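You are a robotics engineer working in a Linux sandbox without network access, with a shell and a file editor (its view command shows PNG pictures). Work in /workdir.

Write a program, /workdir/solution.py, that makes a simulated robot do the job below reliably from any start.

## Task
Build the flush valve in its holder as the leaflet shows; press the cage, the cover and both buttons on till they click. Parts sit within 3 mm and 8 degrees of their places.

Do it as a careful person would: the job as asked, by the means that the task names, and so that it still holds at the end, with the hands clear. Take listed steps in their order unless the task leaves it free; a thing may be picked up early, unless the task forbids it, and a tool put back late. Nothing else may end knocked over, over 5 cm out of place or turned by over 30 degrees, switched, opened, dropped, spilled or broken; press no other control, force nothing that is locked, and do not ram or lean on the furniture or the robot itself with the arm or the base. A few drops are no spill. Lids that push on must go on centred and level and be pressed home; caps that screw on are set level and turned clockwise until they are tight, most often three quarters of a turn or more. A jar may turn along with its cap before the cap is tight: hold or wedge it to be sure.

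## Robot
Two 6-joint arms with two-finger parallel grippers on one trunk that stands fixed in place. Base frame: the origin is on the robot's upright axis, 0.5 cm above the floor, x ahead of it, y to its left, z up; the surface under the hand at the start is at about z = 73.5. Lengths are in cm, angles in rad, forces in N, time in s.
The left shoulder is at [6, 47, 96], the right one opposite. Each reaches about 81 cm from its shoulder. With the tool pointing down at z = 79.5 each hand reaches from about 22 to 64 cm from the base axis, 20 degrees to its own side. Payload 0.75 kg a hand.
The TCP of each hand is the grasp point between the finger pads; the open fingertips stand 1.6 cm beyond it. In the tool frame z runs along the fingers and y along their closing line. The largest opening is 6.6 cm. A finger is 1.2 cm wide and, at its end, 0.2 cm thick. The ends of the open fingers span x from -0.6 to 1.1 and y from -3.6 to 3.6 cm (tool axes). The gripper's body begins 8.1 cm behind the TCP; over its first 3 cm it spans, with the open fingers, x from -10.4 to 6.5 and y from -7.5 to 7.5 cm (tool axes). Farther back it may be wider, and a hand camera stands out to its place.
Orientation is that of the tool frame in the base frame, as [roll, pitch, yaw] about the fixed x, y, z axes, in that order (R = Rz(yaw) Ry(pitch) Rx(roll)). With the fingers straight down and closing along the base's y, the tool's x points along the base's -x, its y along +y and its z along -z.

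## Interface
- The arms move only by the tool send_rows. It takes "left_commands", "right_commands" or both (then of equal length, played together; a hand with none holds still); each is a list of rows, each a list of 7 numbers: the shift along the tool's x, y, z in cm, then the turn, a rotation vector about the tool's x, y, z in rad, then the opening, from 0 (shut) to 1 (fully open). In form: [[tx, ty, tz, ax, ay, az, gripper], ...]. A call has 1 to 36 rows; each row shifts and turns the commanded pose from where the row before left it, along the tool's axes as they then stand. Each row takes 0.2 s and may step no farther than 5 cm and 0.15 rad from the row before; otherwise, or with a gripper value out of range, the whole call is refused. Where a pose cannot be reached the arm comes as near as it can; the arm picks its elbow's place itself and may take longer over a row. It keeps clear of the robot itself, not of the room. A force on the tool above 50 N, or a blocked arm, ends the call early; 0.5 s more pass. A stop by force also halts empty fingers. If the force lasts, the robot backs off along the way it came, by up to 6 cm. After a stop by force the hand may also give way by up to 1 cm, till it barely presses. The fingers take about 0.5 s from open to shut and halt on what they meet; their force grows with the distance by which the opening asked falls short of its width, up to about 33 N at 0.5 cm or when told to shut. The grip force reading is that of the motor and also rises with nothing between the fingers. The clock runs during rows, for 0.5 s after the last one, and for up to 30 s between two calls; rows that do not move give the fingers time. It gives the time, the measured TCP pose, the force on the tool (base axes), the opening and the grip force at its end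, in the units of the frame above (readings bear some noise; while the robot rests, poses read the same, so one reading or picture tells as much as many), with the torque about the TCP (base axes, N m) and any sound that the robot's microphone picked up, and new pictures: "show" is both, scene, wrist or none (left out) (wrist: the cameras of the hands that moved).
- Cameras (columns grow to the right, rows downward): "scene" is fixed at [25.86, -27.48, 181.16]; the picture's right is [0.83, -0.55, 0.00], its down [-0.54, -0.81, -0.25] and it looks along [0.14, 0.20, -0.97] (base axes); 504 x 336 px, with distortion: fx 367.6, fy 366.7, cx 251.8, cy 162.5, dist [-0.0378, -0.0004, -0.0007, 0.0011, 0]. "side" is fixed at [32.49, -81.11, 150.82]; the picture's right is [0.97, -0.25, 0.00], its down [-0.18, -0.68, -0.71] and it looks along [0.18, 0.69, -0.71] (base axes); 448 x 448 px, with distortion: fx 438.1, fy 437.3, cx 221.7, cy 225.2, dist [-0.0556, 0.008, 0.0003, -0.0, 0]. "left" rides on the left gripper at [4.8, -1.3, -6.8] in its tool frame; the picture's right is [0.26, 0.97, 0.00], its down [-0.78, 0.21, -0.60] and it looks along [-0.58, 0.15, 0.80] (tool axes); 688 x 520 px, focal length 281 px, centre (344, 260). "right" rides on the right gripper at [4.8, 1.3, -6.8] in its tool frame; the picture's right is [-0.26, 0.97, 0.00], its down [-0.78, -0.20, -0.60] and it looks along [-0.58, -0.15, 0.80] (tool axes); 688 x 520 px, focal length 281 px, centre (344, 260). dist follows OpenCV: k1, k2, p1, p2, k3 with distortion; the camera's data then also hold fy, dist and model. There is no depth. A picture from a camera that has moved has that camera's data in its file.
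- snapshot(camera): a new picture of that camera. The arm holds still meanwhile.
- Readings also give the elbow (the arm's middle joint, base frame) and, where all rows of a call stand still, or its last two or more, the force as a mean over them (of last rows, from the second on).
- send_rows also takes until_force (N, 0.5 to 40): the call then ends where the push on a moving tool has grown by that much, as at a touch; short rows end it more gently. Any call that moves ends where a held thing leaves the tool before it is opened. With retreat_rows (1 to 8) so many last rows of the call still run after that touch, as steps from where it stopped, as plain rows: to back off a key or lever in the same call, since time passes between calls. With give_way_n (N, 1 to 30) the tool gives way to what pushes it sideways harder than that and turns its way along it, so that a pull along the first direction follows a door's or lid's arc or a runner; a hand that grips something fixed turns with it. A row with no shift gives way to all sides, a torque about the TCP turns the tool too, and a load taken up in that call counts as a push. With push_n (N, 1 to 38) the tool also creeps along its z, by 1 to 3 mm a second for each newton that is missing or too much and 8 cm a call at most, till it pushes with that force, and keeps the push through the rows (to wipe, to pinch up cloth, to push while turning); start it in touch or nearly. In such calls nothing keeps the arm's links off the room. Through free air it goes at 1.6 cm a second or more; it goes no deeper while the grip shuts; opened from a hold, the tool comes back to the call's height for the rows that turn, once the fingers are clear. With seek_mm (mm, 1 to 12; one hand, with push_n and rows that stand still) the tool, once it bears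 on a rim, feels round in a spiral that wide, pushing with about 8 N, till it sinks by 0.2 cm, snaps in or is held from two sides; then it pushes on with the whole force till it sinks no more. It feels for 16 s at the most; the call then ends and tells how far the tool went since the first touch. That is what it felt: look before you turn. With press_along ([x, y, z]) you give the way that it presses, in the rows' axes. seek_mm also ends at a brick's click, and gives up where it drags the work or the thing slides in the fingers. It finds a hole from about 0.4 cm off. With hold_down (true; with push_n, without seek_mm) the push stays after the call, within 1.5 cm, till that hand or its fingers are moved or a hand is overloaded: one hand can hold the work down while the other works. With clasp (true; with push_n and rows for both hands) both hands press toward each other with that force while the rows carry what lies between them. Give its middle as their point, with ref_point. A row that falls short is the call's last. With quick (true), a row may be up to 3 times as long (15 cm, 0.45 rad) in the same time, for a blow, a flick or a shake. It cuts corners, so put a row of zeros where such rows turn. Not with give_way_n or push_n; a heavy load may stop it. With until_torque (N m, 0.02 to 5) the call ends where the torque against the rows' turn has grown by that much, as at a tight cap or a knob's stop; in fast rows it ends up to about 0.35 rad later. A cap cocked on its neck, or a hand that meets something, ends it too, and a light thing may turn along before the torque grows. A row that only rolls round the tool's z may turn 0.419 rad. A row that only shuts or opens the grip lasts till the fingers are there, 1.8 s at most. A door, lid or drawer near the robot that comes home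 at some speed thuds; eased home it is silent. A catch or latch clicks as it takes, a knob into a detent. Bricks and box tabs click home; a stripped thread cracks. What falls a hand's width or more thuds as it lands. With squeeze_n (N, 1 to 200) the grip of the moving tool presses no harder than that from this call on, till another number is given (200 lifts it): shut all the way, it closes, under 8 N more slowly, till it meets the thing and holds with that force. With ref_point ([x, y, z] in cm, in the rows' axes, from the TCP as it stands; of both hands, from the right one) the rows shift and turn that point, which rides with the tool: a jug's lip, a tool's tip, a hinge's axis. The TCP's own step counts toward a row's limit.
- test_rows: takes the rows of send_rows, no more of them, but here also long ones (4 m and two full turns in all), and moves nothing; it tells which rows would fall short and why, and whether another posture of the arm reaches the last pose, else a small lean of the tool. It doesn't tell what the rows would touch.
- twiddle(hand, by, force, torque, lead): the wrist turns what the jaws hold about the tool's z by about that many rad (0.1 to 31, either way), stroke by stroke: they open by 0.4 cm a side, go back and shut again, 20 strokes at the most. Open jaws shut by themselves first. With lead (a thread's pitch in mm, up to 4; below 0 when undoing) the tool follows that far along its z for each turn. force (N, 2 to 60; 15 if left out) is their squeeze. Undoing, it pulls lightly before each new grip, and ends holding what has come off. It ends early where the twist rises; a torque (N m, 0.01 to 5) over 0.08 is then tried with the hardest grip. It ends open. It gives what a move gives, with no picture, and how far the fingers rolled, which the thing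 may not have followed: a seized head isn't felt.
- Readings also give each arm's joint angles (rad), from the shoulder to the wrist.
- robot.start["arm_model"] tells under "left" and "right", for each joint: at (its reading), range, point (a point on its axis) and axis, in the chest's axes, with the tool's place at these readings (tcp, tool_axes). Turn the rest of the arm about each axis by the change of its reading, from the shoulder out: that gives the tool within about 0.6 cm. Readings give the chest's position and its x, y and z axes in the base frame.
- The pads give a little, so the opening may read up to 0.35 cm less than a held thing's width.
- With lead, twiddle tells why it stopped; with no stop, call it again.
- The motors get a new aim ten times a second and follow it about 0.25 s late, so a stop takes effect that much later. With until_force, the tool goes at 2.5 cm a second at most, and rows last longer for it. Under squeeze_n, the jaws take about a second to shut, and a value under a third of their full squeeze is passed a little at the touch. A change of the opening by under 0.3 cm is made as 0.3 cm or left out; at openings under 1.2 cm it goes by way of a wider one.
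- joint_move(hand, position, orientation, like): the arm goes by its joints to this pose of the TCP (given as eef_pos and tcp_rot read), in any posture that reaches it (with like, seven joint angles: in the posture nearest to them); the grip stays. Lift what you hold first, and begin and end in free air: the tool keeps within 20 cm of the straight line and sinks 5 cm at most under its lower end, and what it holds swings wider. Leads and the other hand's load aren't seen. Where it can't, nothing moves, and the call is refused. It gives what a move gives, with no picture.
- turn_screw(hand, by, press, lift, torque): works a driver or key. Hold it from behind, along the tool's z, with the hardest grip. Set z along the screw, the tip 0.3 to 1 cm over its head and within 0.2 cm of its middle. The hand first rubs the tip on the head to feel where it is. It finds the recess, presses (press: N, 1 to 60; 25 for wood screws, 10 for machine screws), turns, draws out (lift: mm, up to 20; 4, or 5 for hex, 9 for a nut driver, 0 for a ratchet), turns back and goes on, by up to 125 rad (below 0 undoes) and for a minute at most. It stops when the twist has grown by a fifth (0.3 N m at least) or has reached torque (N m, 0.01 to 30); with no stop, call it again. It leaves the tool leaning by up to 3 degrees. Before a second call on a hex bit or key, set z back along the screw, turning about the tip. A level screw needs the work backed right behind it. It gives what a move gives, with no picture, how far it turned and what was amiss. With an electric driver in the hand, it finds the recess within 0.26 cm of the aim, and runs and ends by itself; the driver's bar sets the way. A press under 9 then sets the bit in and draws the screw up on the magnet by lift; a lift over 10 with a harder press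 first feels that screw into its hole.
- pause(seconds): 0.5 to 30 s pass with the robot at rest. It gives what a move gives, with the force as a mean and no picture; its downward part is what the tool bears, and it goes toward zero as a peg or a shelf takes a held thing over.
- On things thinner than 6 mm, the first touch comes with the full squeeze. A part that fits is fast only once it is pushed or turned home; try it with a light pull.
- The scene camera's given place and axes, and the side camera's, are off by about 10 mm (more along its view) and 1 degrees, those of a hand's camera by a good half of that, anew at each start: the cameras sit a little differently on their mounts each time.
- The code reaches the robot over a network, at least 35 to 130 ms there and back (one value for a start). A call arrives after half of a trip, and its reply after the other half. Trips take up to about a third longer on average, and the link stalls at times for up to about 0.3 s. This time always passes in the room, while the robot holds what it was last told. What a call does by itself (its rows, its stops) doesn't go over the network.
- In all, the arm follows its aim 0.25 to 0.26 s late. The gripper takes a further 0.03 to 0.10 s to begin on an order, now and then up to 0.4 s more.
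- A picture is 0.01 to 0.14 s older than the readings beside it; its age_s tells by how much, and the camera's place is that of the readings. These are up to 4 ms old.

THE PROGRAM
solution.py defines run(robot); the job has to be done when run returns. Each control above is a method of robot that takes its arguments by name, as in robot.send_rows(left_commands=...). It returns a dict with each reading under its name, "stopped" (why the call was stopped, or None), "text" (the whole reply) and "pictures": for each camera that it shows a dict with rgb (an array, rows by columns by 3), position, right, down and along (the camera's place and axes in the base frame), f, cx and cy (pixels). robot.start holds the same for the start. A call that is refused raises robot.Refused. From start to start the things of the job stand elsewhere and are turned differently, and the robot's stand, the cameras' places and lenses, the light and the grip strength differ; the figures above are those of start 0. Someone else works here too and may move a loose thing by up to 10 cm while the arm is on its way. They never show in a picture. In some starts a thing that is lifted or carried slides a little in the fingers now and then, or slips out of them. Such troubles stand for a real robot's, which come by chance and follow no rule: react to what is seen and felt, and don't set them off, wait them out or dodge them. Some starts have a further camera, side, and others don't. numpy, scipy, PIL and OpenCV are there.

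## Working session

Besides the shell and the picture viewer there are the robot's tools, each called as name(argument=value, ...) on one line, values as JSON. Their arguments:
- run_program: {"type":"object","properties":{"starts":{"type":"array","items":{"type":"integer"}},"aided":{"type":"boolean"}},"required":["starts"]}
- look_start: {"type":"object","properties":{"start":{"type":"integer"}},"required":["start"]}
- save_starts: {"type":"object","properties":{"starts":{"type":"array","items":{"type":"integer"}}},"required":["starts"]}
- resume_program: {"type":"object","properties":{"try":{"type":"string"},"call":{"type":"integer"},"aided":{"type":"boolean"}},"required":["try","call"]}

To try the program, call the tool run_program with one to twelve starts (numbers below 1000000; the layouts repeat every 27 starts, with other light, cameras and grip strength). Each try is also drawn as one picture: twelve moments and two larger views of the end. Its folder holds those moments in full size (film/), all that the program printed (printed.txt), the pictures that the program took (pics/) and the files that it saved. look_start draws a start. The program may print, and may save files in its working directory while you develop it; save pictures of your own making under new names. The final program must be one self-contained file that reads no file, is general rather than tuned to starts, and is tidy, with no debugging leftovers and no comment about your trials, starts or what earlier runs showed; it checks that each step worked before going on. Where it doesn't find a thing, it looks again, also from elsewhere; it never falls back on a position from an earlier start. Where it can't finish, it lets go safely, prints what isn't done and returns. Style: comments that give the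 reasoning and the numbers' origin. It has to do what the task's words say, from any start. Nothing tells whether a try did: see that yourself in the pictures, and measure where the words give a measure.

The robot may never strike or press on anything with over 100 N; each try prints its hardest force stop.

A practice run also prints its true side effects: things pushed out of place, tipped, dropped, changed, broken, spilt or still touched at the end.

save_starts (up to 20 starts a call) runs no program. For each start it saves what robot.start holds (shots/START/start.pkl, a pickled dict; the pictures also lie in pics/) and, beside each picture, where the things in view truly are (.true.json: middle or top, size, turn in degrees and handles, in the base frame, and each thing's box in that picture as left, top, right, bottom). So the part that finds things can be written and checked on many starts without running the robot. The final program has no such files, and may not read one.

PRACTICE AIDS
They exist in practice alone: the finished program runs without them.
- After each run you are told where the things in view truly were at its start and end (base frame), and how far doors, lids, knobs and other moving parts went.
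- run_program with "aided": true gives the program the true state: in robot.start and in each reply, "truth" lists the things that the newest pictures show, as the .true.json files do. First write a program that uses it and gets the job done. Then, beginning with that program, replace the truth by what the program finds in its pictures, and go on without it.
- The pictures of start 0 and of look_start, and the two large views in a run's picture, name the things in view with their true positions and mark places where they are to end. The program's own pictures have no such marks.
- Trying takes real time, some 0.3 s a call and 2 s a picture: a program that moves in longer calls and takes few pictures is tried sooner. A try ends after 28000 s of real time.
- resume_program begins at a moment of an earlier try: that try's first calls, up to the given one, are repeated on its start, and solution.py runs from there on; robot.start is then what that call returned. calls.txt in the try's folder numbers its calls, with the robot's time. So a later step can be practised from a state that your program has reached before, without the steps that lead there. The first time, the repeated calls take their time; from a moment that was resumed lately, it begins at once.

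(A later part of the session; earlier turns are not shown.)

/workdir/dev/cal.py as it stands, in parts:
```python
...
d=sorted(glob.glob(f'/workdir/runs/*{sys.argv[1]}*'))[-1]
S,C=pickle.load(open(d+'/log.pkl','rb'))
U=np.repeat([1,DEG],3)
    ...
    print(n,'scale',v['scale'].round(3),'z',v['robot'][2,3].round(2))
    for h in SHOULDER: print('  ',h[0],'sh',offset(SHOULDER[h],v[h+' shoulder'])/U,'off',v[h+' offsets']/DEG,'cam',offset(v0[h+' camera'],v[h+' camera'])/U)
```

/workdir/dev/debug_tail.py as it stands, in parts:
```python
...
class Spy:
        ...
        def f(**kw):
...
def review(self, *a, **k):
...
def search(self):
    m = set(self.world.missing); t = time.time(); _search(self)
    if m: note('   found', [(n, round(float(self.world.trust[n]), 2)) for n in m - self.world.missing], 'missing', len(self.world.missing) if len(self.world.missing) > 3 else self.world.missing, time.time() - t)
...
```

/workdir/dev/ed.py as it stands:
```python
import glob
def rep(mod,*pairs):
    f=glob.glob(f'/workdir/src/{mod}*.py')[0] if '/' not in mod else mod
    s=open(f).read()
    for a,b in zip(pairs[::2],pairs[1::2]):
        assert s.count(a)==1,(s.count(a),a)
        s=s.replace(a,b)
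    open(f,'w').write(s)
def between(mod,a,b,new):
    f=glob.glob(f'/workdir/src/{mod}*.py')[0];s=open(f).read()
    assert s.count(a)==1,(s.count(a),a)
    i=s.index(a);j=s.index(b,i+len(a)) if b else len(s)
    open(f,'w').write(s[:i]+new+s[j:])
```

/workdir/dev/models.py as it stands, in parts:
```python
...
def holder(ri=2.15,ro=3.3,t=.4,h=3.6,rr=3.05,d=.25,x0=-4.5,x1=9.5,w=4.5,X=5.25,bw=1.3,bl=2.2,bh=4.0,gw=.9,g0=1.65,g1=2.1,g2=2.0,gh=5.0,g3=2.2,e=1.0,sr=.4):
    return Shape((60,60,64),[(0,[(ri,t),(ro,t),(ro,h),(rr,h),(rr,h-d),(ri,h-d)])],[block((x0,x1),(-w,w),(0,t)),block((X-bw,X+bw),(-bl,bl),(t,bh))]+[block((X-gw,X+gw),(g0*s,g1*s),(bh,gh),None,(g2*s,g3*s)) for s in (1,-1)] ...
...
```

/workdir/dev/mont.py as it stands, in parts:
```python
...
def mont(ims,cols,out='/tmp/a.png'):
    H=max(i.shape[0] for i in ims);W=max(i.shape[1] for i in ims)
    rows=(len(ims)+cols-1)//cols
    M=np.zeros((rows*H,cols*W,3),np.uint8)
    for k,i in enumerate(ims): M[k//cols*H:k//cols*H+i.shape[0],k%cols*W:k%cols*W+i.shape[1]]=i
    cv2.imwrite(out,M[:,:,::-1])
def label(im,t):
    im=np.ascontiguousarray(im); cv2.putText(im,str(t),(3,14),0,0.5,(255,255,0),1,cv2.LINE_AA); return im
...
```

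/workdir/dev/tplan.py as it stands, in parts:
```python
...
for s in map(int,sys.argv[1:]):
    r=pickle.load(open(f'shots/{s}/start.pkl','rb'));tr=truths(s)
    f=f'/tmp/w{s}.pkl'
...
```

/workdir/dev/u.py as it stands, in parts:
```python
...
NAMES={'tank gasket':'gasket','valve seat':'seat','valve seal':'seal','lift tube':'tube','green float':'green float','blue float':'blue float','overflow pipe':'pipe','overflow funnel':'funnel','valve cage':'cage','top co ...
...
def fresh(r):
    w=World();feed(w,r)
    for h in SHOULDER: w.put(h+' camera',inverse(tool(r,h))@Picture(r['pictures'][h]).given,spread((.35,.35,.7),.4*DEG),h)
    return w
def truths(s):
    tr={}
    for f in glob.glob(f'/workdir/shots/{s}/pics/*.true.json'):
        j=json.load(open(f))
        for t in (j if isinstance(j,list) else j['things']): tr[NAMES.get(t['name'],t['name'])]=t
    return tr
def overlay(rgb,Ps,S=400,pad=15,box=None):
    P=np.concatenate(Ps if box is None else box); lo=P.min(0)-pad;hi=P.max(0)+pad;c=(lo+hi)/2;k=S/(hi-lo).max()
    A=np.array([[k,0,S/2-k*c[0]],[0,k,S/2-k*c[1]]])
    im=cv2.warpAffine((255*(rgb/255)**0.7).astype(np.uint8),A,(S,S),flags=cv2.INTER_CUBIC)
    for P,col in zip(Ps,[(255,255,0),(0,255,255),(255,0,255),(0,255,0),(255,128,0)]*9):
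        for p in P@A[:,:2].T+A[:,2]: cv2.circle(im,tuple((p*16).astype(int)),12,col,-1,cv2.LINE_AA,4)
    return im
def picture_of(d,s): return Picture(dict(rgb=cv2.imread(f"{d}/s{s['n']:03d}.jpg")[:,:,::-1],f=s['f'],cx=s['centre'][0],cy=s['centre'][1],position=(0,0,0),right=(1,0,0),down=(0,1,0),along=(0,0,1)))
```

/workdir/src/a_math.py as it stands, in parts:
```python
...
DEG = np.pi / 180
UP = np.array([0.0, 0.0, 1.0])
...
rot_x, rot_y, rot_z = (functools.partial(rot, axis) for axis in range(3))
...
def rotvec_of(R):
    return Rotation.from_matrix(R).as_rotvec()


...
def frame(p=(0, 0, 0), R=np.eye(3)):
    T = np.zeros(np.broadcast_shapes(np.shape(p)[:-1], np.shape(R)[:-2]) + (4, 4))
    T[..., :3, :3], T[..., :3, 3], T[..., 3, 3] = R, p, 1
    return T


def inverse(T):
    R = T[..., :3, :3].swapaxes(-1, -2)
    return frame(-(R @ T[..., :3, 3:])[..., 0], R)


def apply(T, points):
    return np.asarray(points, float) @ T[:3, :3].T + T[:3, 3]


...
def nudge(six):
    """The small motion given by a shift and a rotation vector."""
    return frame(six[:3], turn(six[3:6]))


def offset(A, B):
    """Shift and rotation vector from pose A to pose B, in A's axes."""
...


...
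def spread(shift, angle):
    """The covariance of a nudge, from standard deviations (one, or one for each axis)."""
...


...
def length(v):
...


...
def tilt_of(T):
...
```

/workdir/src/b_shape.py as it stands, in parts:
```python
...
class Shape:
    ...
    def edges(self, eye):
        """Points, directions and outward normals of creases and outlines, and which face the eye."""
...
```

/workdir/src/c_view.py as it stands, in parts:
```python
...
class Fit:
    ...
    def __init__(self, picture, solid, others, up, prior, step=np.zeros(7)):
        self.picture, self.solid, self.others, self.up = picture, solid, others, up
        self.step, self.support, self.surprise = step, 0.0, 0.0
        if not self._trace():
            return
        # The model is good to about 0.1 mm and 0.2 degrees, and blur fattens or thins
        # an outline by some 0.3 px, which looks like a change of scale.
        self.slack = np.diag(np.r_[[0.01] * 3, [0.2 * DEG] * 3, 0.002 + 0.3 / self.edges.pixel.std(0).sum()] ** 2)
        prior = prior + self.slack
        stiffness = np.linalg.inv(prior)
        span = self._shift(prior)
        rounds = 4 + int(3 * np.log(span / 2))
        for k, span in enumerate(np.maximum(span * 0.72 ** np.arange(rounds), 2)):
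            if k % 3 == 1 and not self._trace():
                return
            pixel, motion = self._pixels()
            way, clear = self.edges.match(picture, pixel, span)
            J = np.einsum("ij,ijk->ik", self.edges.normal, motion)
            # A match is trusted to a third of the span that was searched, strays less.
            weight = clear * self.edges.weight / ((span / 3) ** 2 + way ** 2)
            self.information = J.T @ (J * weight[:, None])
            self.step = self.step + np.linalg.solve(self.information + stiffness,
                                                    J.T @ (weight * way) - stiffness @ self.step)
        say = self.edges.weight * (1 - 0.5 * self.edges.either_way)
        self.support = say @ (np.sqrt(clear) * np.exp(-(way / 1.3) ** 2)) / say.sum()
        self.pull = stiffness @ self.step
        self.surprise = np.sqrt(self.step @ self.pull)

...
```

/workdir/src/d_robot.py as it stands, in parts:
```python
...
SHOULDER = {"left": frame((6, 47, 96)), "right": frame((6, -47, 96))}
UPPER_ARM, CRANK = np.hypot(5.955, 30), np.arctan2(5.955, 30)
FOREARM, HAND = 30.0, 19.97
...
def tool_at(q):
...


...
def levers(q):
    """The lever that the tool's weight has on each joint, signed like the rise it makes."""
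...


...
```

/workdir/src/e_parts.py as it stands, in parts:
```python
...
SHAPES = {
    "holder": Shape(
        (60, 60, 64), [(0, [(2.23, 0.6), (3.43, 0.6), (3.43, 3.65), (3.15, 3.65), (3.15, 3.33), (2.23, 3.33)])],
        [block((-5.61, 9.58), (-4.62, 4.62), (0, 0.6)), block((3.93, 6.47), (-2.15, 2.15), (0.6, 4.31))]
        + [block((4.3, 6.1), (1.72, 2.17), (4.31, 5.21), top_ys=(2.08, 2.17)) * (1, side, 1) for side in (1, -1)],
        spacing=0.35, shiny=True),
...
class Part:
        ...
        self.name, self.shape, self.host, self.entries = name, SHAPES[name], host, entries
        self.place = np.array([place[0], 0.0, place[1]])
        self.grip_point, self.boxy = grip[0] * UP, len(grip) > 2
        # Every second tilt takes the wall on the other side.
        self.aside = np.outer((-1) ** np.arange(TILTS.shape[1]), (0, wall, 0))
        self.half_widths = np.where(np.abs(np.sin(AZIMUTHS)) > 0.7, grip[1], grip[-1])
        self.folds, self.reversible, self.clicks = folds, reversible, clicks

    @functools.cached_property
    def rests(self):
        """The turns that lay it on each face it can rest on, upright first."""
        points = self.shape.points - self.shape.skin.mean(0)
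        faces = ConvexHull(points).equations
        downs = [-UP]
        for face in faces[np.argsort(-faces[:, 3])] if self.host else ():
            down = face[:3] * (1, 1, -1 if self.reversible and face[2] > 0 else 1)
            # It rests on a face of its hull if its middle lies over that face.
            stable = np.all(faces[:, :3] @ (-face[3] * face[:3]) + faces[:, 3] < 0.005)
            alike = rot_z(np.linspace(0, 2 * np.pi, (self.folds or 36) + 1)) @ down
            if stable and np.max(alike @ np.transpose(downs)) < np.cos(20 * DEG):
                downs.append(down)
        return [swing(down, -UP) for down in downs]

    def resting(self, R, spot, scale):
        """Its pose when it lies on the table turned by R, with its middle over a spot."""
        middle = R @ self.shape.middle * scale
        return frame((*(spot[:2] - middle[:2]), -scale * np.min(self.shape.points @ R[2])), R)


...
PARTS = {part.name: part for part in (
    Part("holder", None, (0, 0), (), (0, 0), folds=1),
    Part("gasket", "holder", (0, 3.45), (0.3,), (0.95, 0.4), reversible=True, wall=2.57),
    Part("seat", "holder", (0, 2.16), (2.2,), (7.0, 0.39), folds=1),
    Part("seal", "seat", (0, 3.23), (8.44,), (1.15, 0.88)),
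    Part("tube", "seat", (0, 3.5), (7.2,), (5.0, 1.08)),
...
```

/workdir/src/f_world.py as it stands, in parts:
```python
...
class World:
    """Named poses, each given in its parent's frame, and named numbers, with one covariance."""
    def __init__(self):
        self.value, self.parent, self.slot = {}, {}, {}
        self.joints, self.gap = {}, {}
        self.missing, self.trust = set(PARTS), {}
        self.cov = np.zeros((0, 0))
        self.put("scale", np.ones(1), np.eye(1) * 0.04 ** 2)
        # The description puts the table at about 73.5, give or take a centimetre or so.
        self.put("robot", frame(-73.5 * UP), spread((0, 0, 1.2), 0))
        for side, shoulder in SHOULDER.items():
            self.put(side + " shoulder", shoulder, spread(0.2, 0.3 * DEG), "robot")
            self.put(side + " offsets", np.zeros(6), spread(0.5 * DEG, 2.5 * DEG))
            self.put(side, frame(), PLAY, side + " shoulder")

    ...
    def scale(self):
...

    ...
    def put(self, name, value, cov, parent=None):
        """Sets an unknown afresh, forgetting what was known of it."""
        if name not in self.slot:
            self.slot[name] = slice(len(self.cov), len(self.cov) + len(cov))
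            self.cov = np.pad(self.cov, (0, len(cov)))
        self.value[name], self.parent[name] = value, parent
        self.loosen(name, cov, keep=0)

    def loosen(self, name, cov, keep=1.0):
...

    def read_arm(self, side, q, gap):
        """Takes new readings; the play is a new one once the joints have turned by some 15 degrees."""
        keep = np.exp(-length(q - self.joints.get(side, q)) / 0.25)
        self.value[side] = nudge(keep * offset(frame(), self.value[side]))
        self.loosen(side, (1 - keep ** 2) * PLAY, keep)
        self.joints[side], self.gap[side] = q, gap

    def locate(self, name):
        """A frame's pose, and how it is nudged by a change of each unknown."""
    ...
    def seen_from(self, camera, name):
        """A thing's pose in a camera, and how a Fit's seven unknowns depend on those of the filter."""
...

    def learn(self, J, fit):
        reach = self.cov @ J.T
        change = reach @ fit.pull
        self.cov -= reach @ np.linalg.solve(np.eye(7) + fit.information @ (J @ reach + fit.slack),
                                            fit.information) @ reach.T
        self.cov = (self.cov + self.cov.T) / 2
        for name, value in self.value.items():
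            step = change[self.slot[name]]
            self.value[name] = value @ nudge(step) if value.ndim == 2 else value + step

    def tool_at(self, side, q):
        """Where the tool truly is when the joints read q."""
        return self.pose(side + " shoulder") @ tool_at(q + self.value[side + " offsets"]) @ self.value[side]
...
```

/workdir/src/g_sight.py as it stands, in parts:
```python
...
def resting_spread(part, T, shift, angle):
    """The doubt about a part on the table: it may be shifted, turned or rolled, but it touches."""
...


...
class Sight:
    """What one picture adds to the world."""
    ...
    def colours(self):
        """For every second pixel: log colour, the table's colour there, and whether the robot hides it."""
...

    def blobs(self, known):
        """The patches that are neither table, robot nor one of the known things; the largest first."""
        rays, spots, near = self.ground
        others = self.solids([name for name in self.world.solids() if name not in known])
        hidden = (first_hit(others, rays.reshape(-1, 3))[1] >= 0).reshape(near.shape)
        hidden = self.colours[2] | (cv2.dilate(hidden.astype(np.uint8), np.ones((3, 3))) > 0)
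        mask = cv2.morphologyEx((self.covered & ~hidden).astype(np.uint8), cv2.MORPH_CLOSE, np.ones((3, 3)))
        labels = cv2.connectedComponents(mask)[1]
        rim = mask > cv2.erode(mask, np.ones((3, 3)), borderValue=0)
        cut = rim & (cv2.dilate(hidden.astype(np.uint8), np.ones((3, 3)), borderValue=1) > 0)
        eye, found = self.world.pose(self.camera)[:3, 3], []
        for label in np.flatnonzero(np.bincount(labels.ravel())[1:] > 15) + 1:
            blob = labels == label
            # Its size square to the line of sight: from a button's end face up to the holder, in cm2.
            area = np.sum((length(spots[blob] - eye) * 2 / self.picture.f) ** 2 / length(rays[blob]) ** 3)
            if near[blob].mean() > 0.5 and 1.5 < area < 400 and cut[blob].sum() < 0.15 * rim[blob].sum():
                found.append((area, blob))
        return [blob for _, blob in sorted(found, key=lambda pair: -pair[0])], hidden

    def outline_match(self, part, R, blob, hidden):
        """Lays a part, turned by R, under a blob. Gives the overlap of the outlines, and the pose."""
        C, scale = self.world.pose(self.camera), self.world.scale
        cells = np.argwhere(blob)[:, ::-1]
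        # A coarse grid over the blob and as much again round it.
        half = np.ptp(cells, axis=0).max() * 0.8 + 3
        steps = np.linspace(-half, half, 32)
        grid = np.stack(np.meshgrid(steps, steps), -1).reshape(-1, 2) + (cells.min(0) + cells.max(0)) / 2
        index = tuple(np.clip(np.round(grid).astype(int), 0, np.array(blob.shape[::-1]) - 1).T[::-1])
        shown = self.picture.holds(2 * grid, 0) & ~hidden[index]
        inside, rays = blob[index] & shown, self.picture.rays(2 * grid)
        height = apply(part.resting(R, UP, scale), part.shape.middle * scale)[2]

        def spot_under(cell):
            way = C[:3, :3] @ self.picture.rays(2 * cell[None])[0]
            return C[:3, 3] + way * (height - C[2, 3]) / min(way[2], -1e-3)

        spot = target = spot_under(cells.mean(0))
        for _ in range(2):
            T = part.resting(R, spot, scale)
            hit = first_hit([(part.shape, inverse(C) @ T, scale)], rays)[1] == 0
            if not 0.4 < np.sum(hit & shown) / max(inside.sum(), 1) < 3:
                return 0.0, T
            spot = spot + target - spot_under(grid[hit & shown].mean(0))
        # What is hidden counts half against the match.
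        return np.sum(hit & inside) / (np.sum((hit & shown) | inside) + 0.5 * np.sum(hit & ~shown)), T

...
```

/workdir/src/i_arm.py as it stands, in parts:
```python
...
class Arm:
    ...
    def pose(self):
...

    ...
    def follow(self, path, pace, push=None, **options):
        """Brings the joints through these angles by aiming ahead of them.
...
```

```bash
cd /workdir && cat >> dev/u.py <<'E'
def true_world(w,tr):
    tr={NAMES.get(k,k):t for k,t in tr.items()}
    k=(tr['pipe']['size'][2]+tr['seat']['size'][2]+tr['cage']['size'][2])/(12.08+11.67+9.06)
    z=np.mean([t['centre'][2]-t['size'][2]/2 for n,t in tr.items() if n in PARTS and n!='cage'])
    w.put('scale',np.array([k]),np.eye(1)*.002**2);w.put('robot',frame(-z*UP),spread((0,0,.02),0))
    for n,t in tr.items():
        if n in PARTS and n!='cage':
            T=PARTS[n].resting(rot_z(t['yaw']*DEG),np.array(t['centre']),k);w.put(n,T,resting_spread(PARTS[n],T,.03,.3*DEG));w.missing.discard(n)
E
cat > dev/kin2.py <<'E'
from u import *
for s in sys.argv[1:]:
    d=f'runs/010_start{s}';S,C=pickle.load(open(d+'/log.pkl','rb'))
    w=World();w.__dict__.update(S[2]['before']);true_world(w,{**truths(int(s)),**S[-1]['truth']});out=[]
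    E={h:frame() for h in SHOULDER}
    for v in S[2:]:
        h=v['camera'][:-7];w.joints=v['after']['joints'];w.gap=v['after']['gap'];pic=picture_of(d,v)
        keep={k:(x.copy() if hasattr(x,'copy') else x) for k,x in w.__dict__.items()};best=None
        guess=frame()
        for it in range(2):
            w.__dict__.update({k:(x.copy() if hasattr(x,'copy') else x) for k,x in keep.items()})
            w.put(h,guess,spread(.5,1.5*DEG),h+' shoulder')
            si=Sight(w,pic,v['camera']);si.review();T=w.pose(h);Cm,J=w.locate(v['camera']);cov=J@w.cov@J.T
            if it==0:
                w.__dict__.update({k:(x.copy() if hasattr(x,'copy') else x) for k,x in keep.items()});w.value[h]=frame();guess=inverse(w.pose(h))@T
        big=[f for f in si.fits.values() if f.amount>25];good=np.mean([f.merit>.5 for f in big]) if big else 0
        if good>.6 and len(si.seen)>=3: out.append(dict(n=v['n'],h=h,q=w.joints[h],C=inverse(w.pose('robot')@SHOULDER[h])@Cm,cov=cov,mount=S[2]['before']['value'][v['camera']],seen=len(si.seen)))
        else: w.__dict__.update(keep)
    print(s,[sum(o['h']==h for o in out) for h in SHOULDER],np.median([np.sqrt(np.diag(o['cov'])) for o in out],0)/np.repeat([.1,DEG],3));pickle.dump(out,open(f'/tmp/kin{s}.pkl','wb'))
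E
(dev/py dev/kin2.py 0 1 & dev/py dev/kin2.py 4 7; wait)
cat > dev/kin3.py <<'E'
from u import *
from scipy.optimize import least_squares
def chain(q,bend):
    q=np.moveaxis(q,-1,0)
    steps=[(0,rot_z(q[0])),(0,rot_y(q[1]+CRANK)),(UPPER_ARM,rot_y(q[2]-CRANK)),(FOREARM,rot_z(q[3])),(0,rot_y(q[4])),(HAND,rot_z(q[5]))]
    T=np.eye(4)
    for (r,R),b in zip(steps,bend): T=T@frame(r*UP)@nudge(b)@frame(R=R)
    return T
for s in (0,1,4,7):
  O=pickle.load(open(f'/tmp/kin{s}.pkl','rb'))
  for h in SHOULDER:
    o=[x for x in O if x['h']==h];Q=np.array([x['q'] for x in o]);Cs=np.array([x['C'] for x in o]);W=np.array([np.linalg.cholesky(np.linalg.inv(x['cov']+spread(.02,.03*DEG))).T for x in o])
    L=levers(Q);dq=np.sign(np.diff(Q,axis=0,prepend=Q[:1]))
    feats=dict(none=None,gain=Q-Q.mean(0),lever=L/20,sign=np.tanh(L/1.),dirn=dq,links='links');print(s,h,len(o))
    for name,F in feats.items():
        def err(x):
            q=Q+x[:6]*DEG;b=np.zeros((6,6));b[0]=x[6:12]*U
            if isinstance(F,str): b[1:]=x[18:].reshape(5,6)*U
            elif F is not None: q=q+F*x[18:24]*DEG
            D=inverse(chain(q,b)@o[0]['mount']@nudge(x[12:18]*U))@Cs
            return np.c_[D[:,:3,3],rotvec_of(D[:,:3,:3])]
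        U=np.repeat([1,DEG],3)
        r=least_squares(lambda x:np.r_[(W@err(x)[...,None]).ravel(),x[:6]*.3,x[6:18]*2,x[18:]*1],np.zeros(48 if name=='links' else 24),loss='soft_l1',f_scale=2)
        print('   ',name,round(r.cost/len(o),1),np.sqrt(np.mean(err(r.x)**2,0))/np.repeat([.1,DEG],3),r.x[18:].round(1) if F is not None else r.x[:18].round(1))
E
dev/py dev/kin3.py | sed 's/  */ /g'
```

```text
0 [44, 43] [0.51 0.58 0.37 0.08 0.07 0.04]
1 [45, 43] [0.5  0.56 0.35 0.08 0.07 0.04]
4 [43, 42] [0.53 0.53 0.39 0.08 0.07 0.05]
7 [45, 44] [0.51 0.57 0.36 0.08 0.07 0.04]
0 left 44
 none 4.7 [0.79 1.15 0.49 0.12 0.09 0.09] [ 0.8 0.1 -0.5 -2.7 -2.1 -2.1 -0.9 0.2 -0.1 -0.1 0.2 0. 0. -0. -0. -0.2 0.1 0. ]
 gain 4.2 [0.79 1.13 0.47 0.11 0.09 0.08] [-0.1 0.1 -0. -0. -0.1 0. ]
 lever 4.3 [0.81 1.11 0.46 0.11 0.09 0.09] [ 0. -0. 0.2 0. -0.1 0. ]
 sign 4.6 [0.8 1.15 0.49 0.12 0.09 0.08] [ 0. -0. 0. -0. -0. 0.]
 dirn 4.4 [0.79 1.14 0.47 0.11 0.09 0.08] [-0. 0. -0. -0. -0. -0.]
 links 3.6 [0.72 1.04 0.46 0.1 0.09 0.08] [-0.2 0. -0. -0.1 0. 0.1 0.1 0. -0. -0.1 -0. -0. 0. 0. 0.1 -0.2 -0. -0.2 -0. 0. 0.1 0.1 -0.2 -0.2 -0. 0. -0. 0. -0.2 -0.2]
0 right 43
 none 3.2 [0.82 1.04 0.54 0.18 0.13 0.08] [-0.8 0.5 -0.1 2.8 -1.2 -6.2 -0.4 -0.2 0. 0. -0.4 -0. 0. -0. 0. -0.1 0. -0.1]
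 gain 3.0 [0.82 1.04 0.51 0.18 0.12 0.08] [ 0. -0.1 -0.1 -0. -0. 0. ]
 lever 3.2 [0.82 1.04 0.53 0.18 0.12 0.08] [-0. -0. 0. -0. -0. 0.]
 sign 3.2 [0.82 1.04 0.54 0.18 0.13 0.08] [-0. -0. 0. 0. 0. 0.]
 dirn 3.1 [0.81 1.04 0.54 0.18 0.13 0.08] [-0. -0. -0. -0. -0. -0.]
 links 2.7 [0.82 1.02 0.5 0.17 0.12 0.08] [ 0. -0. 0. 0.1 0. -0.1 0.1 -0. -0.1 0. 0. -0. -0. -0. -0. 0.1 0. 0.2 0. -0. -0. -0.1 -0.1 0.2 -0. -0. -0. 0. -0.1 -0.4]
1 left 45
 none 4.0 [0.46 1.03 0.61 0.25 0.09 0.1 ] [-0.5 0.3 -0.2 1.7 -0.4 -0.7 -0.3 -0.1 -0.1 0.1 -0.3 -0. 0. -0. -0. -0.3 0.1 0. ]
 gain 3.6 [0.51 1.03 0.58 0.25 0.08 0.1 ] [ 0. 0.1 0. -0. -0. -0. ]
 lever 3.8 [0.49 1. 0.59 0.25 0.09 0.1 ] [ 0. -0. 0. -0.1 0. 0. ]
 sign 4.0 [0.46 1.03 0.61 0.25 0.09 0.1 ] [-0. -0. 0. -0. 0. 0.]
 dirn 3.7 [0.46 1.02 0.6 0.24 0.08 0.1 ] [-0. 0. -0. -0. -0. -0.]
 links 3.7 [0.47 1.03 0.61 0.24 0.09 0.1 ] [-0.1 -0. -0. -0. 0. -0. 0.1 -0. -0. 0. -0. -0. 0.1 -0. 0. -0. -0. 0.1 -0. 0. 0. 0. -0. 0.1 0. 0. -0. 0. -0. -0.1]
1 right 43
 none 4.6 [1.13 0.97 0.62 0.13 0.17 0.11] [ 0.6 0. -0.5 -1.7 -1.1 0.2 -0.6 0.1 -0. -0.4 0.2 0. 0. -0. -0. -0.3 -0. 0. ]
 gain 4.4 [1.12 0.94 0.64 0.13 0.16 0.11] [-0. 0. -0. 0. 0. -0.]
 lever 4.2 [1.11 0.94 0.62 0.13 0.16 0.11] [ 0. -0.1 0.1 0.1 0. 0. ]
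 sign 4.5 [1.13 0.96 0.61 0.12 0.17 0.11] [-0. 0. 0. 0. 0. 0.]
 dirn 4.5 [1.13 0.97 0.61 0.13 0.17 0.1 ] [-0. 0. -0. -0. 0. -0.]
 links 4.2 [1.16 0.94 0.61 0.13 0.17 0.1 ] [-0.1 -0. 0.1 0. -0. 0. 0.1 -0. -0.1 -0. -0. 0. 0. -0. 0. -0. -0. -0.1 -0. -0. 0. -0. -0.1 -0.1 -0. -0. -0. 0. -0.1 0. ]
4 left 43
 none 6.1 [0.66 0.56 0.45 0.1 0.14 0.1 ] [ 0.1 0.7 -0.2 -0.7 0.6 -0.3 0.1 0.1 -0. -0.1 -0.4 0. -0.1 0.1 1.2 -0.7 -0.3 -0.2]
 gain 5.6 [0.61 0.56 0.46 0.1 0.13 0.1 ] [-0. -0. -0. -0.1 -0.1 -0. ]
 lever 5.9 [0.69 0.56 0.46 0.1 0.14 0.1 ] [-0. -0. 0. -0.1 -0.1 0. ]
 sign 6.0 [0.66 0.55 0.46 0.1 0.14 0.1 ] [-0. -0.1 0. -0. -0. 0. ]
 dirn 4.7 [0.62 0.55 0.45 0.09 0.13 0.08] [-0. -0. -0. -0.1 -0. -0. ]
 links 5.3 [0.69 0.56 0.44 0.1 0.13 0.1 ] [-0.1 0. -0. -0.1 0. 0. 0.1 0. -0.1 -0. -0. 0.1 -0. 0. 0. -0. 0. -0. 0. -0. 0. -0.1 0. -0. 0. -0. 0.6 0.1 0. -0. ]
4 right 42
 none 7.8 [1.19 1.1 1.09 0.2 0.18 0.15] [-0.7 -0.2 -0.1 2.3 0. 3.2 -0. -0.2 -0. -0. 0.2 -0. 0. -0. -0. -0.2 -0. 0. ]
 gain 7.0 [1.12 1.09 1.05 0.18 0.19 0.14] [-0.1 -0.2 -0.2 -0. -0.2 0. ]
 lever 7.6 [1.2 1.07 1.09 0.19 0.19 0.15] [ 0. -0.1 -0. -0.1 -0.1 0. ]
 sign 7.7 [1.19 1.1 1.09 0.19 0.18 0.15] [-0. 0. 0. -0. -0. 0.]
 dirn 6.4 [1.19 1.09 1.08 0.17 0.19 0.14] [-0. 0. -0. -0. -0.1 -0. ]
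 links 6.9 [1.12 1.04 1.03 0.19 0.19 0.15] [-0.1 -0. -0. 0.1 -0. -0.1 0. -0. -0.1 0.1 -0. 0.1 -0. -0. -0. 0.1 -0. 0.2 0. -0. -0. -0.1 -0. 0.2 0. -0. -0.1 0.1 -0. 0.2]
7 left 45
 none 5.6 [1.6 1.22 1.31 0.25 0.2 0.11] [ 0.2 0.1 0.3 -0.6 -2.6 2.1 -0.8 0.1 0. 0.1 -0.2 0. -0. -0. -0. -0.2 0.1 0.1]
 gain 5.3 [1.58 1.18 1.3 0.24 0.2 0.11] [ 0.1 0.1 0.1 -0. -0. 0. ]
 lever 5.1 [1.6 1.18 1.26 0.24 0.2 0.11] [ 0. -0. 0.2 -0. -0.1 0. ]
 sign 5.6 [1.6 1.23 1.31 0.25 0.2 0.11] [-0. -0. -0. -0. -0. 0.]
 dirn 5.5 [1.61 1.21 1.31 0.25 0.2 0.11] [-0. 0. -0. -0. -0. -0.]
 links 4.5 [1.56 1.23 1.25 0.24 0.2 0.11] [-0.1 0. 0.1 0.1 0. 0. -0. 0. -0. -0. 0. 0.1 0. 0. 0.1 -0. -0. -0. 0. -0. 0.1 -0. -0.2 -0. -0.1 -0. -0. 0.1 -0.2 0.2]
7 right 44
 none 3.7 [1.15 1.4 1.1 0.22 0.17 0.08] [ 0.7 -0.1 0.2 -2.4 0.5 2.4 0.2 0.2 -0.1 -0.2 -0.1 0. 0. -0. 0. -0.2 -0.1 -0. ]
 gain 3.6 [1.12 1.36 1.09 0.21 0.16 0.08] [-0. 0. -0. 0. -0. -0.]
 lever 3.6 [1.11 1.37 1.09 0.22 0.16 0.08] [-0. -0. -0. 0. 0. 0.]
 sign 3.7 [1.15 1.39 1.1 0.22 0.17 0.08] [-0. 0. -0. -0. 0. 0.]
 dirn 3.5 [1.13 1.39 1.1 0.22 0.17 0.07] [-0. -0. -0. -0. -0. -0.]
 links 3.1 [1.05 1.37 1.05 0.22 0.15 0.08] [-0.1 0. -0.1 0.1 -0. 0.1 -0. 0. -0. 0. 0. 0. 0. 0. -0. -0. -0. -0.2 -0. 0. -0. 0. 0. -0.2 0.1 0. 0. -0. 0. 0.2]
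```

```bash
cd /workdir && cat > /tmp/e2.py <<'E'
from ed import *
rep('f_','self.value, self.parent, self.slot = {}, {}, {}','self.value, self.parent, self.slot, self.prior = {}, {}, {}, {}',
'spread(0.2, 0.3 * DEG), "robot")','spread((0.4, 0.3, 0.15), 0.3 * DEG), "robot")','spread(0.5 * DEG, 2.5 * DEG)','spread(0.5 * DEG, 3 * DEG)',
'self.value[name], self.parent[name] = value, parent\n        self.loosen','self.value[name], self.parent[name], self.prior[name] = value, parent, cov\n        self.loosen',
'''    def read_arm(self''','''    def doubt(self, names, share):
        """Gives some unknowns a share of their first doubt back."""
        for name in names:
            self.loosen(name, share ** 2 * self.prior[name])

    def saved(self):
        return {key: value.copy() for key, value in vars(self).items()}

    def read_arm(self''')
rep('c_','''        # The model is good to about 0.1 mm and 0.2 degrees, and blur fattens or thins
        # an outline by some 0.3 px, which looks like a change of scale.
        self.slack = np.diag(np.r_[[0.01] * 3, [0.2 * DEG] * 3, 0.002 + 0.3 / self.edges.pixel.std(0).sum()] ** 2)''',
'''        # Shadows and blur shift an outline by some 0.3 px, and fatten or thin it
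        # by as much, which looks like a change of scale.
        shift = 0.3 * length(solid[1][:3, 3]) / picture.f
        self.slack = np.diag(np.r_[[shift] * 3, [0.3 * DEG] * 3, 0.002 + 0.3 / self.edges.pixel.std(0).sum()] ** 2)''')
rep('g_','''    def blobs(self, known):''','''    @functools.cached_property
    def backdrop(self):
        """Which pixels show something far wider than any part: the leaflet, the floor, a wall."""
        rays, spots, _ = self.ground
        labels = cv2.connectedComponents((~self.covered & ~self.colours[2]).astype(np.uint8))[1]
        wide = (labels == 0) | (np.bincount(labels.ravel())[labels] < 1500)
        depth = length(spots - self.world.pose(self.camera)[:3, 3]) / length(rays)
        # A disc of this radius (in pixels of the half-size picture) is too wide for the holder.
        radius = 7.0 * self.picture.f / 2 / np.minimum(depth, 60)
        cores = cv2.distanceTransform(wide.astype(np.uint8), cv2.DIST_L2, 5) > radius
        return wide & (cv2.distanceTransform((~cores).astype(np.uint8), cv2.DIST_L2, 5) < radius + 2)

    def blobs(self, known):''',
'(self.covered & ~hidden).astype','(self.covered & ~hidden & ~self.backdrop).astype',
'''            if near[blob].mean() > 0.5 and 1.5 < area < 400 and cut[blob].sum() < 0.15 * rim[blob].sum():''',
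'''            if (near[blob].mean() > 0.5 and 1.5 < area < 400 and cut[blob].sum() < 0.15 * rim[blob].sum()
                    and merged[blob].sum() < 0.33 * rim[blob].sum()):''',
'''        eye, found = self.world''','''        merged = rim & (cv2.dilate(self.backdrop.astype(np.uint8), np.ones((3, 3))) > 0)
        eye, found = self.world''',
'''        inside, rays = blob[index] & shown,''','''        before_backdrop = shown & self.backdrop[index]
        shown &= ~before_backdrop
        inside, rays = blob[index] & shown,''',
'for _ in range(2):\n            T = part.resting','for _ in range(5 if before_backdrop.any() else 2):\n            T = part.resting',
'0.5 * np.sum(hit & ~shown)), T','0.5 * np.sum(hit & ~shown & ~before_backdrop)), T')
E
dev/py /tmp/e2.py
cat > dev/trec.py <<'E'
# recognition test on the posture runs, with true camera poses
from u import *
import collections
ims=[]
for s in map(int,sys.argv[2:]):
    d=f'runs/010_start{s}';S,C=pickle.load(open(d+'/log.pkl','rb'));tr=truths(s)
    O=pickle.load(open(f'dev/kin{s}.pkl','rb'));ok=collections.defaultdict(list);t=time.time()
    for o in O[::int(sys.argv[1])]:
        v=S[o['n']];h=o['h'];w=World();w.__dict__.update({k:x.copy() for k,x in S[2]['before'].items()});true_world(w,tr)
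        for n in w.things: del w.value[n]
        w.missing=set(PARTS);w.joints=v['after']['joints'];w.gap=v['after']['gap']
        w.cov*=.01;w.value[h]=frame();w.value[h]=inverse(w.pose(h))@w.pose('robot')@SHOULDER[h]@o['C']@inverse(w.value[v['camera']])
        si=Sight(w,picture_of(d,v),v['camera']);si.search()
        for n in w.things:
            T=w.pose(n);e=length(apply(T,SHAPES[n].middle*w.scale)[:2]-tr[n]['centre'][:2]) if n in tr else 0
            if e<1.2 and (tilt_of(T)<.2)==(n!='cage'): ok[n].append(w.trust[n])
            else: print('  wrong',o['n'],n,round(w.trust[n],2),round(e,1),round(tilt_of(T)/DEG),'dist',round(length(w.seen_from(v['camera'],n)[0][:3,3])));ims.append(label(overlay(si.picture.rgb,[si.fits[n].edges.pixel],190,25),f"{s} {o['n']} {n}"))
    print(s,round(time.time()-t),' '.join(f'{n}:{len(x)}/{np.median(x):.2f}' for n,x in ok.items()))
if ims: mont(ims[:16],8,f'/tmp/r{sys.argv[2]}.png')
E
cp /tmp/kin?.pkl dev/; (dev/py dev/trec.py 2 0 1 & dev/py dev/trec.py 2 4 7; wait)
```

```text
  wrong 65 small button 1.04 0.1 90 dist 34
4 183 holder:15/1.02 seat:16/1.11 blue float:28/1.20 cage:9/1.09 cover:28/1.05 big button:16/1.16 small button:22/1.07 tube:11/1.25 green float:20/1.17 gasket:11/1.16 seal:9/1.20 pipe:6/1.21 funnel:4/1.22
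  wrong 34 small button 1.01 18.4 0 dist 44
  wrong 46 small button 0.96 18.6 0 dist 58
  wrong 50 small button 1.07 6.0 90 dist 44
7 176 gasket:26/1.20 seat:19/1.12 seal:30/1.22 blue float:33/1.19 cover:15/1.12 big button:30/1.12 green float:13/1.17 holder:12/1.13 cage:6/1.08 pipe:8/1.19 tube:7/1.25 small button:21/1.16 funnel:5/1.20
  wrong 89 big button 1.04 25.7 90 dist 49
  wrong 89 small button 1.11 20.1 0 dist 37
0 167 holder:28/1.14 gasket:20/1.16 seat:21/1.08 tube:27/1.28 green float:34/1.17 small button:22/1.14 blue float:18/1.24 seal:9/1.21 cover:23/1.07 funnel:4/1.20 big button:11/1.21 pipe:6/1.24 cage:3/1.01
  wrong 67 small button 1.02 12.7 0 dist 51
1 193 gasket:21/1.15 seat:18/1.13 green float:22/1.14 blue float:16/1.19 pipe:11/1.13 tube:21/1.24 holder:8/1.07 cage:6/1.10 cover:8/1.00 funnel:23/1.13 seal:10/1.17 small button:11/1.09 big button:6/1.17
```

```bash
cd /workdir && python3 -c "
import cv2,numpy as np
ims=[cv2.imread(f'/tmp/r{k}.png')[:190,:760] for k in (0,4)];cv2.imwrite('/tmp/a.png',np.hstack(ims))"
```

```text
(no output)
```

View /tmp/a.png

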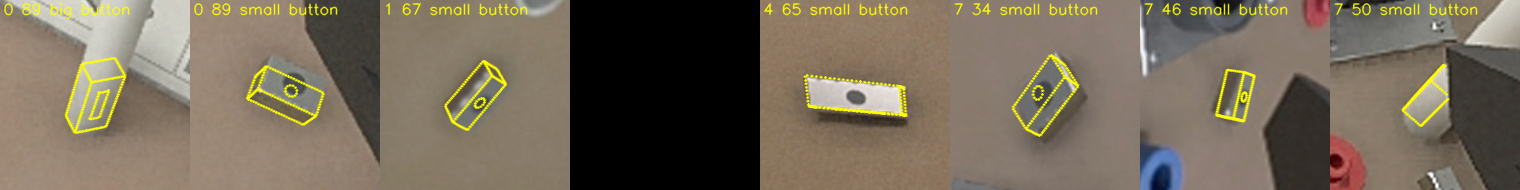

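```bash
cd /workdir && cat > dev/tcal.py <<'E'
from u import *
def score(w,O):
    # camera poses predicted against measured ones, after the best common shift and yaw
    P=np.array([w.tool_at(o['h'],o['q'])@inverse(w.value[o['h']])@w.value[o['h']+' camera'] for o in O]);M=np.array([SHOULDER[o['h']]@o['C'] for o in O])
    pts=np.array([[0,0,0,1],[0,-10,25,1],[10,0,25,1]]).T
    a=(P@pts)[:,:3].transpose(0,2,1).reshape(-1,3);b=(M@pts)[:,:3].transpose(0,2,1).reshape(-1,3);a=a-a.mean(0);b=b-b.mean(0)
    R=Rotation.align_vectors(b,a)[0];return round(10*np.median(length(R.apply(a)-b)),1)
for arg in sys.argv[1:]:
    s=int(arg[-1]);O=pickle.load(open(f'dev/kin{s}.pkl','rb'));d=f'runs/{arg[:3]}_start{s}';S,C=pickle.load(open(d+'/log.pkl','rb'))
    for ns in ([list(range(10))] if arg[:3]=='009' else [[0,1,2+k,50+k,12+k,60+k,22+k,70+k,32+k,80+k] for k in (0,4)]):
        w=fresh(pickle.load(open(f'shots/{s}/start.pkl','rb')));out=[];pics={n:picture_of(d,S[n]) for n in ns};t=time.time()
        for it in range(4):
            if it:
                w.cov*=0;w.doubt(w.value,.5)
                for n in w.things: w.loosen(n,resting_spread(PARTS[n],w.value[n],.5,0))
            for n in ns:
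                v=S[n]
                for h in SHOULDER: w.read_arm(h,v['after']['joints'][h],v['after']['gap'][h])
                si=Sight(w,pics[n],v['camera'])
                if n in ns[:4]: si.follow(v['camera'][:-7])
                si.review()
                if it<2: si.search()
            out.append((score(w,O),len(w.missing),round(w.scale,3),round(time.time()-t)))
        print(arg,np.array(out).tolist(),*[(offset(S[0]['before']['value'][h+' camera'],w.value[h+' camera'])/np.repeat([.1,DEG],3)).round(1) for h in SHOULDER])
E
(dev/py dev/tcal.py 009_0 010_0 010_1 & dev/py dev/tcal.py 010_4 010_7; wait)
```

```text
009_0 [[2.0, 0.0, 1.016, 13.0], [1.5, 0.0, 1.017, 15.0], [1.4, 0.0, 1.018, 16.0], [1.3, 0.0, 1.018, 17.0]] [ 0.  -0.3  0.1 -0.1 -0.   0.1] [ 1.3  2.3 -0.7  0.2 -0.4  0.5]
010_0 [[1.2, 0.0, 1.021, 12.0], [1.1, 0.0, 1.022, 14.0], [1.1, 0.0, 1.022, 15.0], [1.0, 0.0, 1.023, 17.0]] [-0.2 -0.3 -0.1 -0.2  0.1 -0.1] [ 1.6  2.3 -0.8  0.2 -0.6  0.5]
010_0 [[0.9, 0.0, 1.023, 14.0], [0.8, 0.0, 1.023, 15.0], [0.8, 0.0, 1.021, 17.0], [0.7, 0.0, 1.021, 18.0]] [-0.1 -0.2 -0.  -0.1  0.1 -0. ] [ 1.5  2.3 -0.8  0.2 -0.5  0.5]
010_1 [[0.9, 2.0, 0.98, 17.0], [0.8, 1.0, 0.982, 24.0], [0.8, 1.0, 0.982, 26.0], [0.9, 1.0, 0.982, 27.0]] [-0.1 -0.3  0.  -0.2  0.1  0.1] [ 2.  -0.1  3.2 -0.3 -0.2  0.2]
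010_1 [[0.9, 0.0, 0.983, 12.0], [0.8, 0.0, 0.983, 14.0], [0.8, 0.0, 0.983, 15.0], [0.7, 0.0, 0.984, 17.0]] [-0.1 -0.3  0.1 -0.2  0.1  0.1] [ 1.9 -0.2  3.2 -0.4 -0.1  0.3]
010_4 [[1.6, 1.0, 0.997, 11.0], [1.4, 1.0, 0.996, 14.0], [1.4, 1.0, 0.996, 15.0], [1.4, 1.0, 0.996, 17.0]] [-1.2  1.6 12.4 -0.7 -0.1 -0.3] [-4.7  2.3  2.1 -0.3 -0.6  0.3]
010_4 [[1.4, 1.0, 0.999, 10.0], [1.2, 1.0, 0.997, 13.0], [1.2, 1.0, 0.996, 14.0], [1.2, 1.0, 0.996, 16.0]] [-1.2  1.6 12.4 -0.7 -0.1 -0.3] [-4.9  2.2  2.  -0.4 -0.4  0.4]
010_7 [[2.8, 1.0, 1.004, 17.0], [1.0, 1.0, 1.007, 21.0], [0.8, 1.0, 1.009, 22.0], [0.7, 1.0, 1.01, 24.0]] [-0.4 -0.3 -0.  -0.2  0.2  0.1] [ 0.8  0.6 -1.  -0.4  0.   0.1]
010_7 [[10.7, 2.0, 1.009, 29.0], [8.2, 1.0, 1.012, 50.0], [2.1, 0.0, 1.014, 51.0], [1.2, 0.0, 1.012, 53.0]] [-0.2 -0.2 -0.1 -0.1  0.1  0.1] [ 0.8  0.8 -0.9 -0.3  0.   0.2]
```

```bash
cd /workdir && sed -i 's/^                if it<2: si.search()/                if "-v" in sys.argv and it==0: print(n,{k:(round(f.support,2),round(f.surprise,1),round(f.amount)) for k,f in si.fits.items() if f.support})\n                if it<2: si.search()/; s/^for arg in sys.argv\[1:\]:/for arg in [a for a in sys.argv[1:] if a[0]!="-"]:/' dev/tcal.py; dev/py dev/tcal.py 010_7 -v | sed 's/np.float64//g; s/[()]//g' | tail -11
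```

```text
0 {'left': 0.78, 1.9, 249}
1 {'right': 0.91, 0.9, 230, 'holder': 0.66, 1.4, 196, 'pipe': 0.58, 3.9, 86, 'seal': 0.88, 3.1, 90, 'blue float': 0.18, 2.6, 182, 'big button': 0.63, 3.1, 62, 'small button': 0.35, 1.9, 39}
6 {'left': 0.96, 0.4, 214, 'holder': 0.79, 1.6, 559, 'seat': 0.73, 1.4, 413, 'pipe': 0.89, 1.3, 153, 'cover': 0.79, 0.9, 69, 'blue float': 0.15, 2.0, 178, 'big button': 0.72, 3.2, 69, 'seal': 0.85, 3.3, 103}
54 {'right': 0.9, 0.7, 217, 'holder': 0.38, 3.2, 467, 'pipe': 0.48, 3.5, 74, 'seat': 0.24, 2.7, 219, 'cage': 0.3, 0.6, 47, 'seal': 0.12, 0.9, 142, 'tube': 0.22, 2.3, 81, 'blue float': 0.18, 1.2, 148, 'big button': 0.33, 1.5, 78, 'small button': 0.37, 0.4, 71, 'green float': 0.1, 0.7, 57}
16 {'holder': 0.71, 2.1, 278, 'seat': 0.22, 3.5, 383, 'pipe': 0.91, 2.4, 63, 'cage': 0.73, 0.7, 146, 'gasket': 0.88, 0.9, 62, 'cover': 0.71, 1.5, 109, 'blue float': 0.16, 1.1, 95, 'big button': 0.43, 1.2, 38, 'green float': 0.15, 3.5, 107, 'seal': 0.06, 0.5, 34}
64 {'cage': 0.36, 2.4, 88}
26 {'holder': 0.72, 2.7, 481, 'seat': 0.79, 2.1, 332, 'pipe': 0.92, 2.9, 45, 'cage': 0.56, 1.0, 31, 'gasket': 0.92, 0.6, 125, 'cover': 0.73, 1.0, 141, 'blue float': 0.81, 0.6, 165, 'big button': 0.3, 0.6, 60, 'seal': 0.87, 0.4, 72}
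74 {'holder': 0.37, 1.3, 400, 'pipe': 0.26, 3.2, 83, 'cover': 0.34, 4.4, 34, 'seat': 0.32, 2.6, 63, 'cage': 0.33, 2.6, 128, 'gasket': 0.17, 2.0, 148, 'seal': 0.13, 2.5, 86, 'blue float': 0.13, 2.0, 140, 'big button': 0.75, 4.0, 56, 'small button': 0.53, 1.8, 41, 'green float': 0.07, 1.7, 74}
36 {'holder': 0.72, 2.3, 296, 'pipe': 0.86, 1.5, 67, 'cage': 0.8, 0.8, 154, 'cover': 0.64, 1.3, 120, 'gasket': 0.15, 0.9, 102, 'green float': 0.74, 0.9, 118, 'blue float': 0.16, 2.2, 108, 'big button': 0.29, 0.8, 41, 'seal': 0.12, 0.7, 48, 'funnel': 0.07, 0.9, 40, 'small button': 0.3, 0.6, 24}
84 {'holder': 0.36, 3.8, 510, 'pipe': 0.35, 2.0, 122, 'cover': 0.26, 1.5, 260, 'cage': 0.24, 5.8, 174, 'gasket': 0.17, 4.9, 182, 'seal': 0.19, 0.9, 106, 'blue float': 0.17, 0.8, 191, 'big button': 0.37, 3.4, 70, 'small button': 0.33, 2.9, 52}
010_7 [[10.7, 2.0, 1.009, 27.0], [8.2, 1.0, 1.012, 47.0], [2.1, 0.0, 1.014, 48.0], [1.2, 0.0, 1.012, 50.0]] [-0.2 -0.2 -0.1 -0.1  0.1  0.1] [ 0.8  0.8 -0.9 -0.3  0.   0.2]
```

```bash
cd /workdir && cat > /tmp/e3.py <<'E'
from ed import *
rep('f_','''            self.value[name] = value @ nudge(step) if value.ndim == 2 else value + step
''','''            self.value[name] = value @ nudge(step) if value.ndim == 2 else value + step
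            if value.ndim == 2 and self.parent[name] in (None, "robot"):
                self.loosen(name, spread(40 * bend, bend))
''','''        self.cov = (self.cov + self.cov.T) / 2
''','''        self.cov = (self.cov + self.cov.T) / 2
        # The filter is linear: correcting an arm by an angle leaves errors of about its square, 40 cm out.
        bend = sum(np.sum(change[self.slot[side + " offsets"]] ** 2) for side in SHOULDER)
''')
E
dev/py /tmp/e3.py; sed -i 's/for k in (0,4)/for k in (0,2,4,6,8)/; s/for it in range(4)/for it in range(3)/; s/,\*\[(offset(S\[0\].*$/)/' dev/tcal.py; (dev/py dev/tcal.py 009_0 010_0 010_1 & dev/py dev/tcal.py 010_4 010_7; wait)
```

```text
010_4 [[1.6, 1.0, 0.998, 10.0], [1.4, 1.0, 0.996, 14.0], [1.4, 1.0, 0.996, 15.0]]
010_4 [[1.6, 0.0, 1.002, 10.0], [1.2, 0.0, 0.998, 12.0], [1.2, 0.0, 0.998, 13.0]]
010_4 [[1.4, 1.0, 1.0, 10.0], [1.2, 1.0, 0.997, 13.0], [1.2, 1.0, 0.996, 15.0]]
010_4 [[1.3, 0.0, 0.999, 9.0], [1.2, 0.0, 0.998, 11.0], [1.3, 0.0, 0.998, 12.0]]
010_4 [[1.4, 1.0, 1.001, 10.0], [1.3, 1.0, 0.998, 13.0], [1.2, 1.0, 0.998, 14.0]]
010_7 [[1.0, 1.0, 1.013, 14.0], [0.9, 1.0, 1.012, 18.0], [0.9, 1.0, 1.012, 20.0]]
010_7 [[1.5, 0.0, 1.013, 14.0], [1.1, 0.0, 1.012, 16.0], [1.0, 0.0, 1.012, 17.0]]
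010_7 [[1.7, 0.0, 1.013, 13.0], [1.1, 0.0, 1.012, 15.0], [1.0, 0.0, 1.011, 17.0]]
010_7 [[1.2, 0.0, 1.009, 14.0], [1.0, 0.0, 1.01, 15.0], [0.9, 0.0, 1.009, 17.0]]
010_7 [[1.8, 1.0, 1.014, 13.0], [1.3, 1.0, 1.014, 18.0], [1.2, 1.0, 1.012, 19.0]]
009_0 [[3.5, 0.0, 1.013, 13.0], [2.6, 0.0, 1.014, 15.0], [2.2, 0.0, 1.015, 16.0]]
010_0 [[1.7, 0.0, 1.019, 13.0], [1.4, 0.0, 1.021, 15.0], [1.2, 0.0, 1.021, 16.0]]
010_0 [[1.3, 2.0, 1.018, 14.0], [1.1, 2.0, 1.021, 17.0], [1.0, 2.0, 1.021, 19.0]]
010_0 [[0.9, 0.0, 1.023, 14.0], [0.9, 0.0, 1.022, 16.0], [0.8, 0.0, 1.022, 18.0]]
010_0 [[1.9, 1.0, 1.016, 14.0], [1.3, 1.0, 1.019, 17.0], [1.2, 1.0, 1.02, 18.0]]
010_0 [[1.0, 1.0, 1.019, 15.0], [0.9, 1.0, 1.021, 19.0], [0.9, 1.0, 1.021, 20.0]]
010_1 [[0.9, 2.0, 0.98, 18.0], [0.8, 1.0, 0.982, 26.0], [0.8, 1.0, 0.982, 27.0]]
010_1 [[0.9, 2.0, 0.983, 17.0], [0.8, 2.0, 0.983, 23.0], [0.9, 2.0, 0.983, 24.0]]
010_1 [[0.8, 0.0, 0.986, 11.0], [0.8, 0.0, 0.984, 12.0], [0.8, 0.0, 0.984, 14.0]]
010_1 [[1.1, 0.0, 0.985, 13.0], [0.9, 0.0, 0.985, 14.0], [0.9, 0.0, 0.985, 15.0]]
010_1 [[1.2, 0.0, 0.986, 12.0], [0.9, 0.0, 0.986, 13.0], [1.0, 0.0, 0.986, 15.0]]
```

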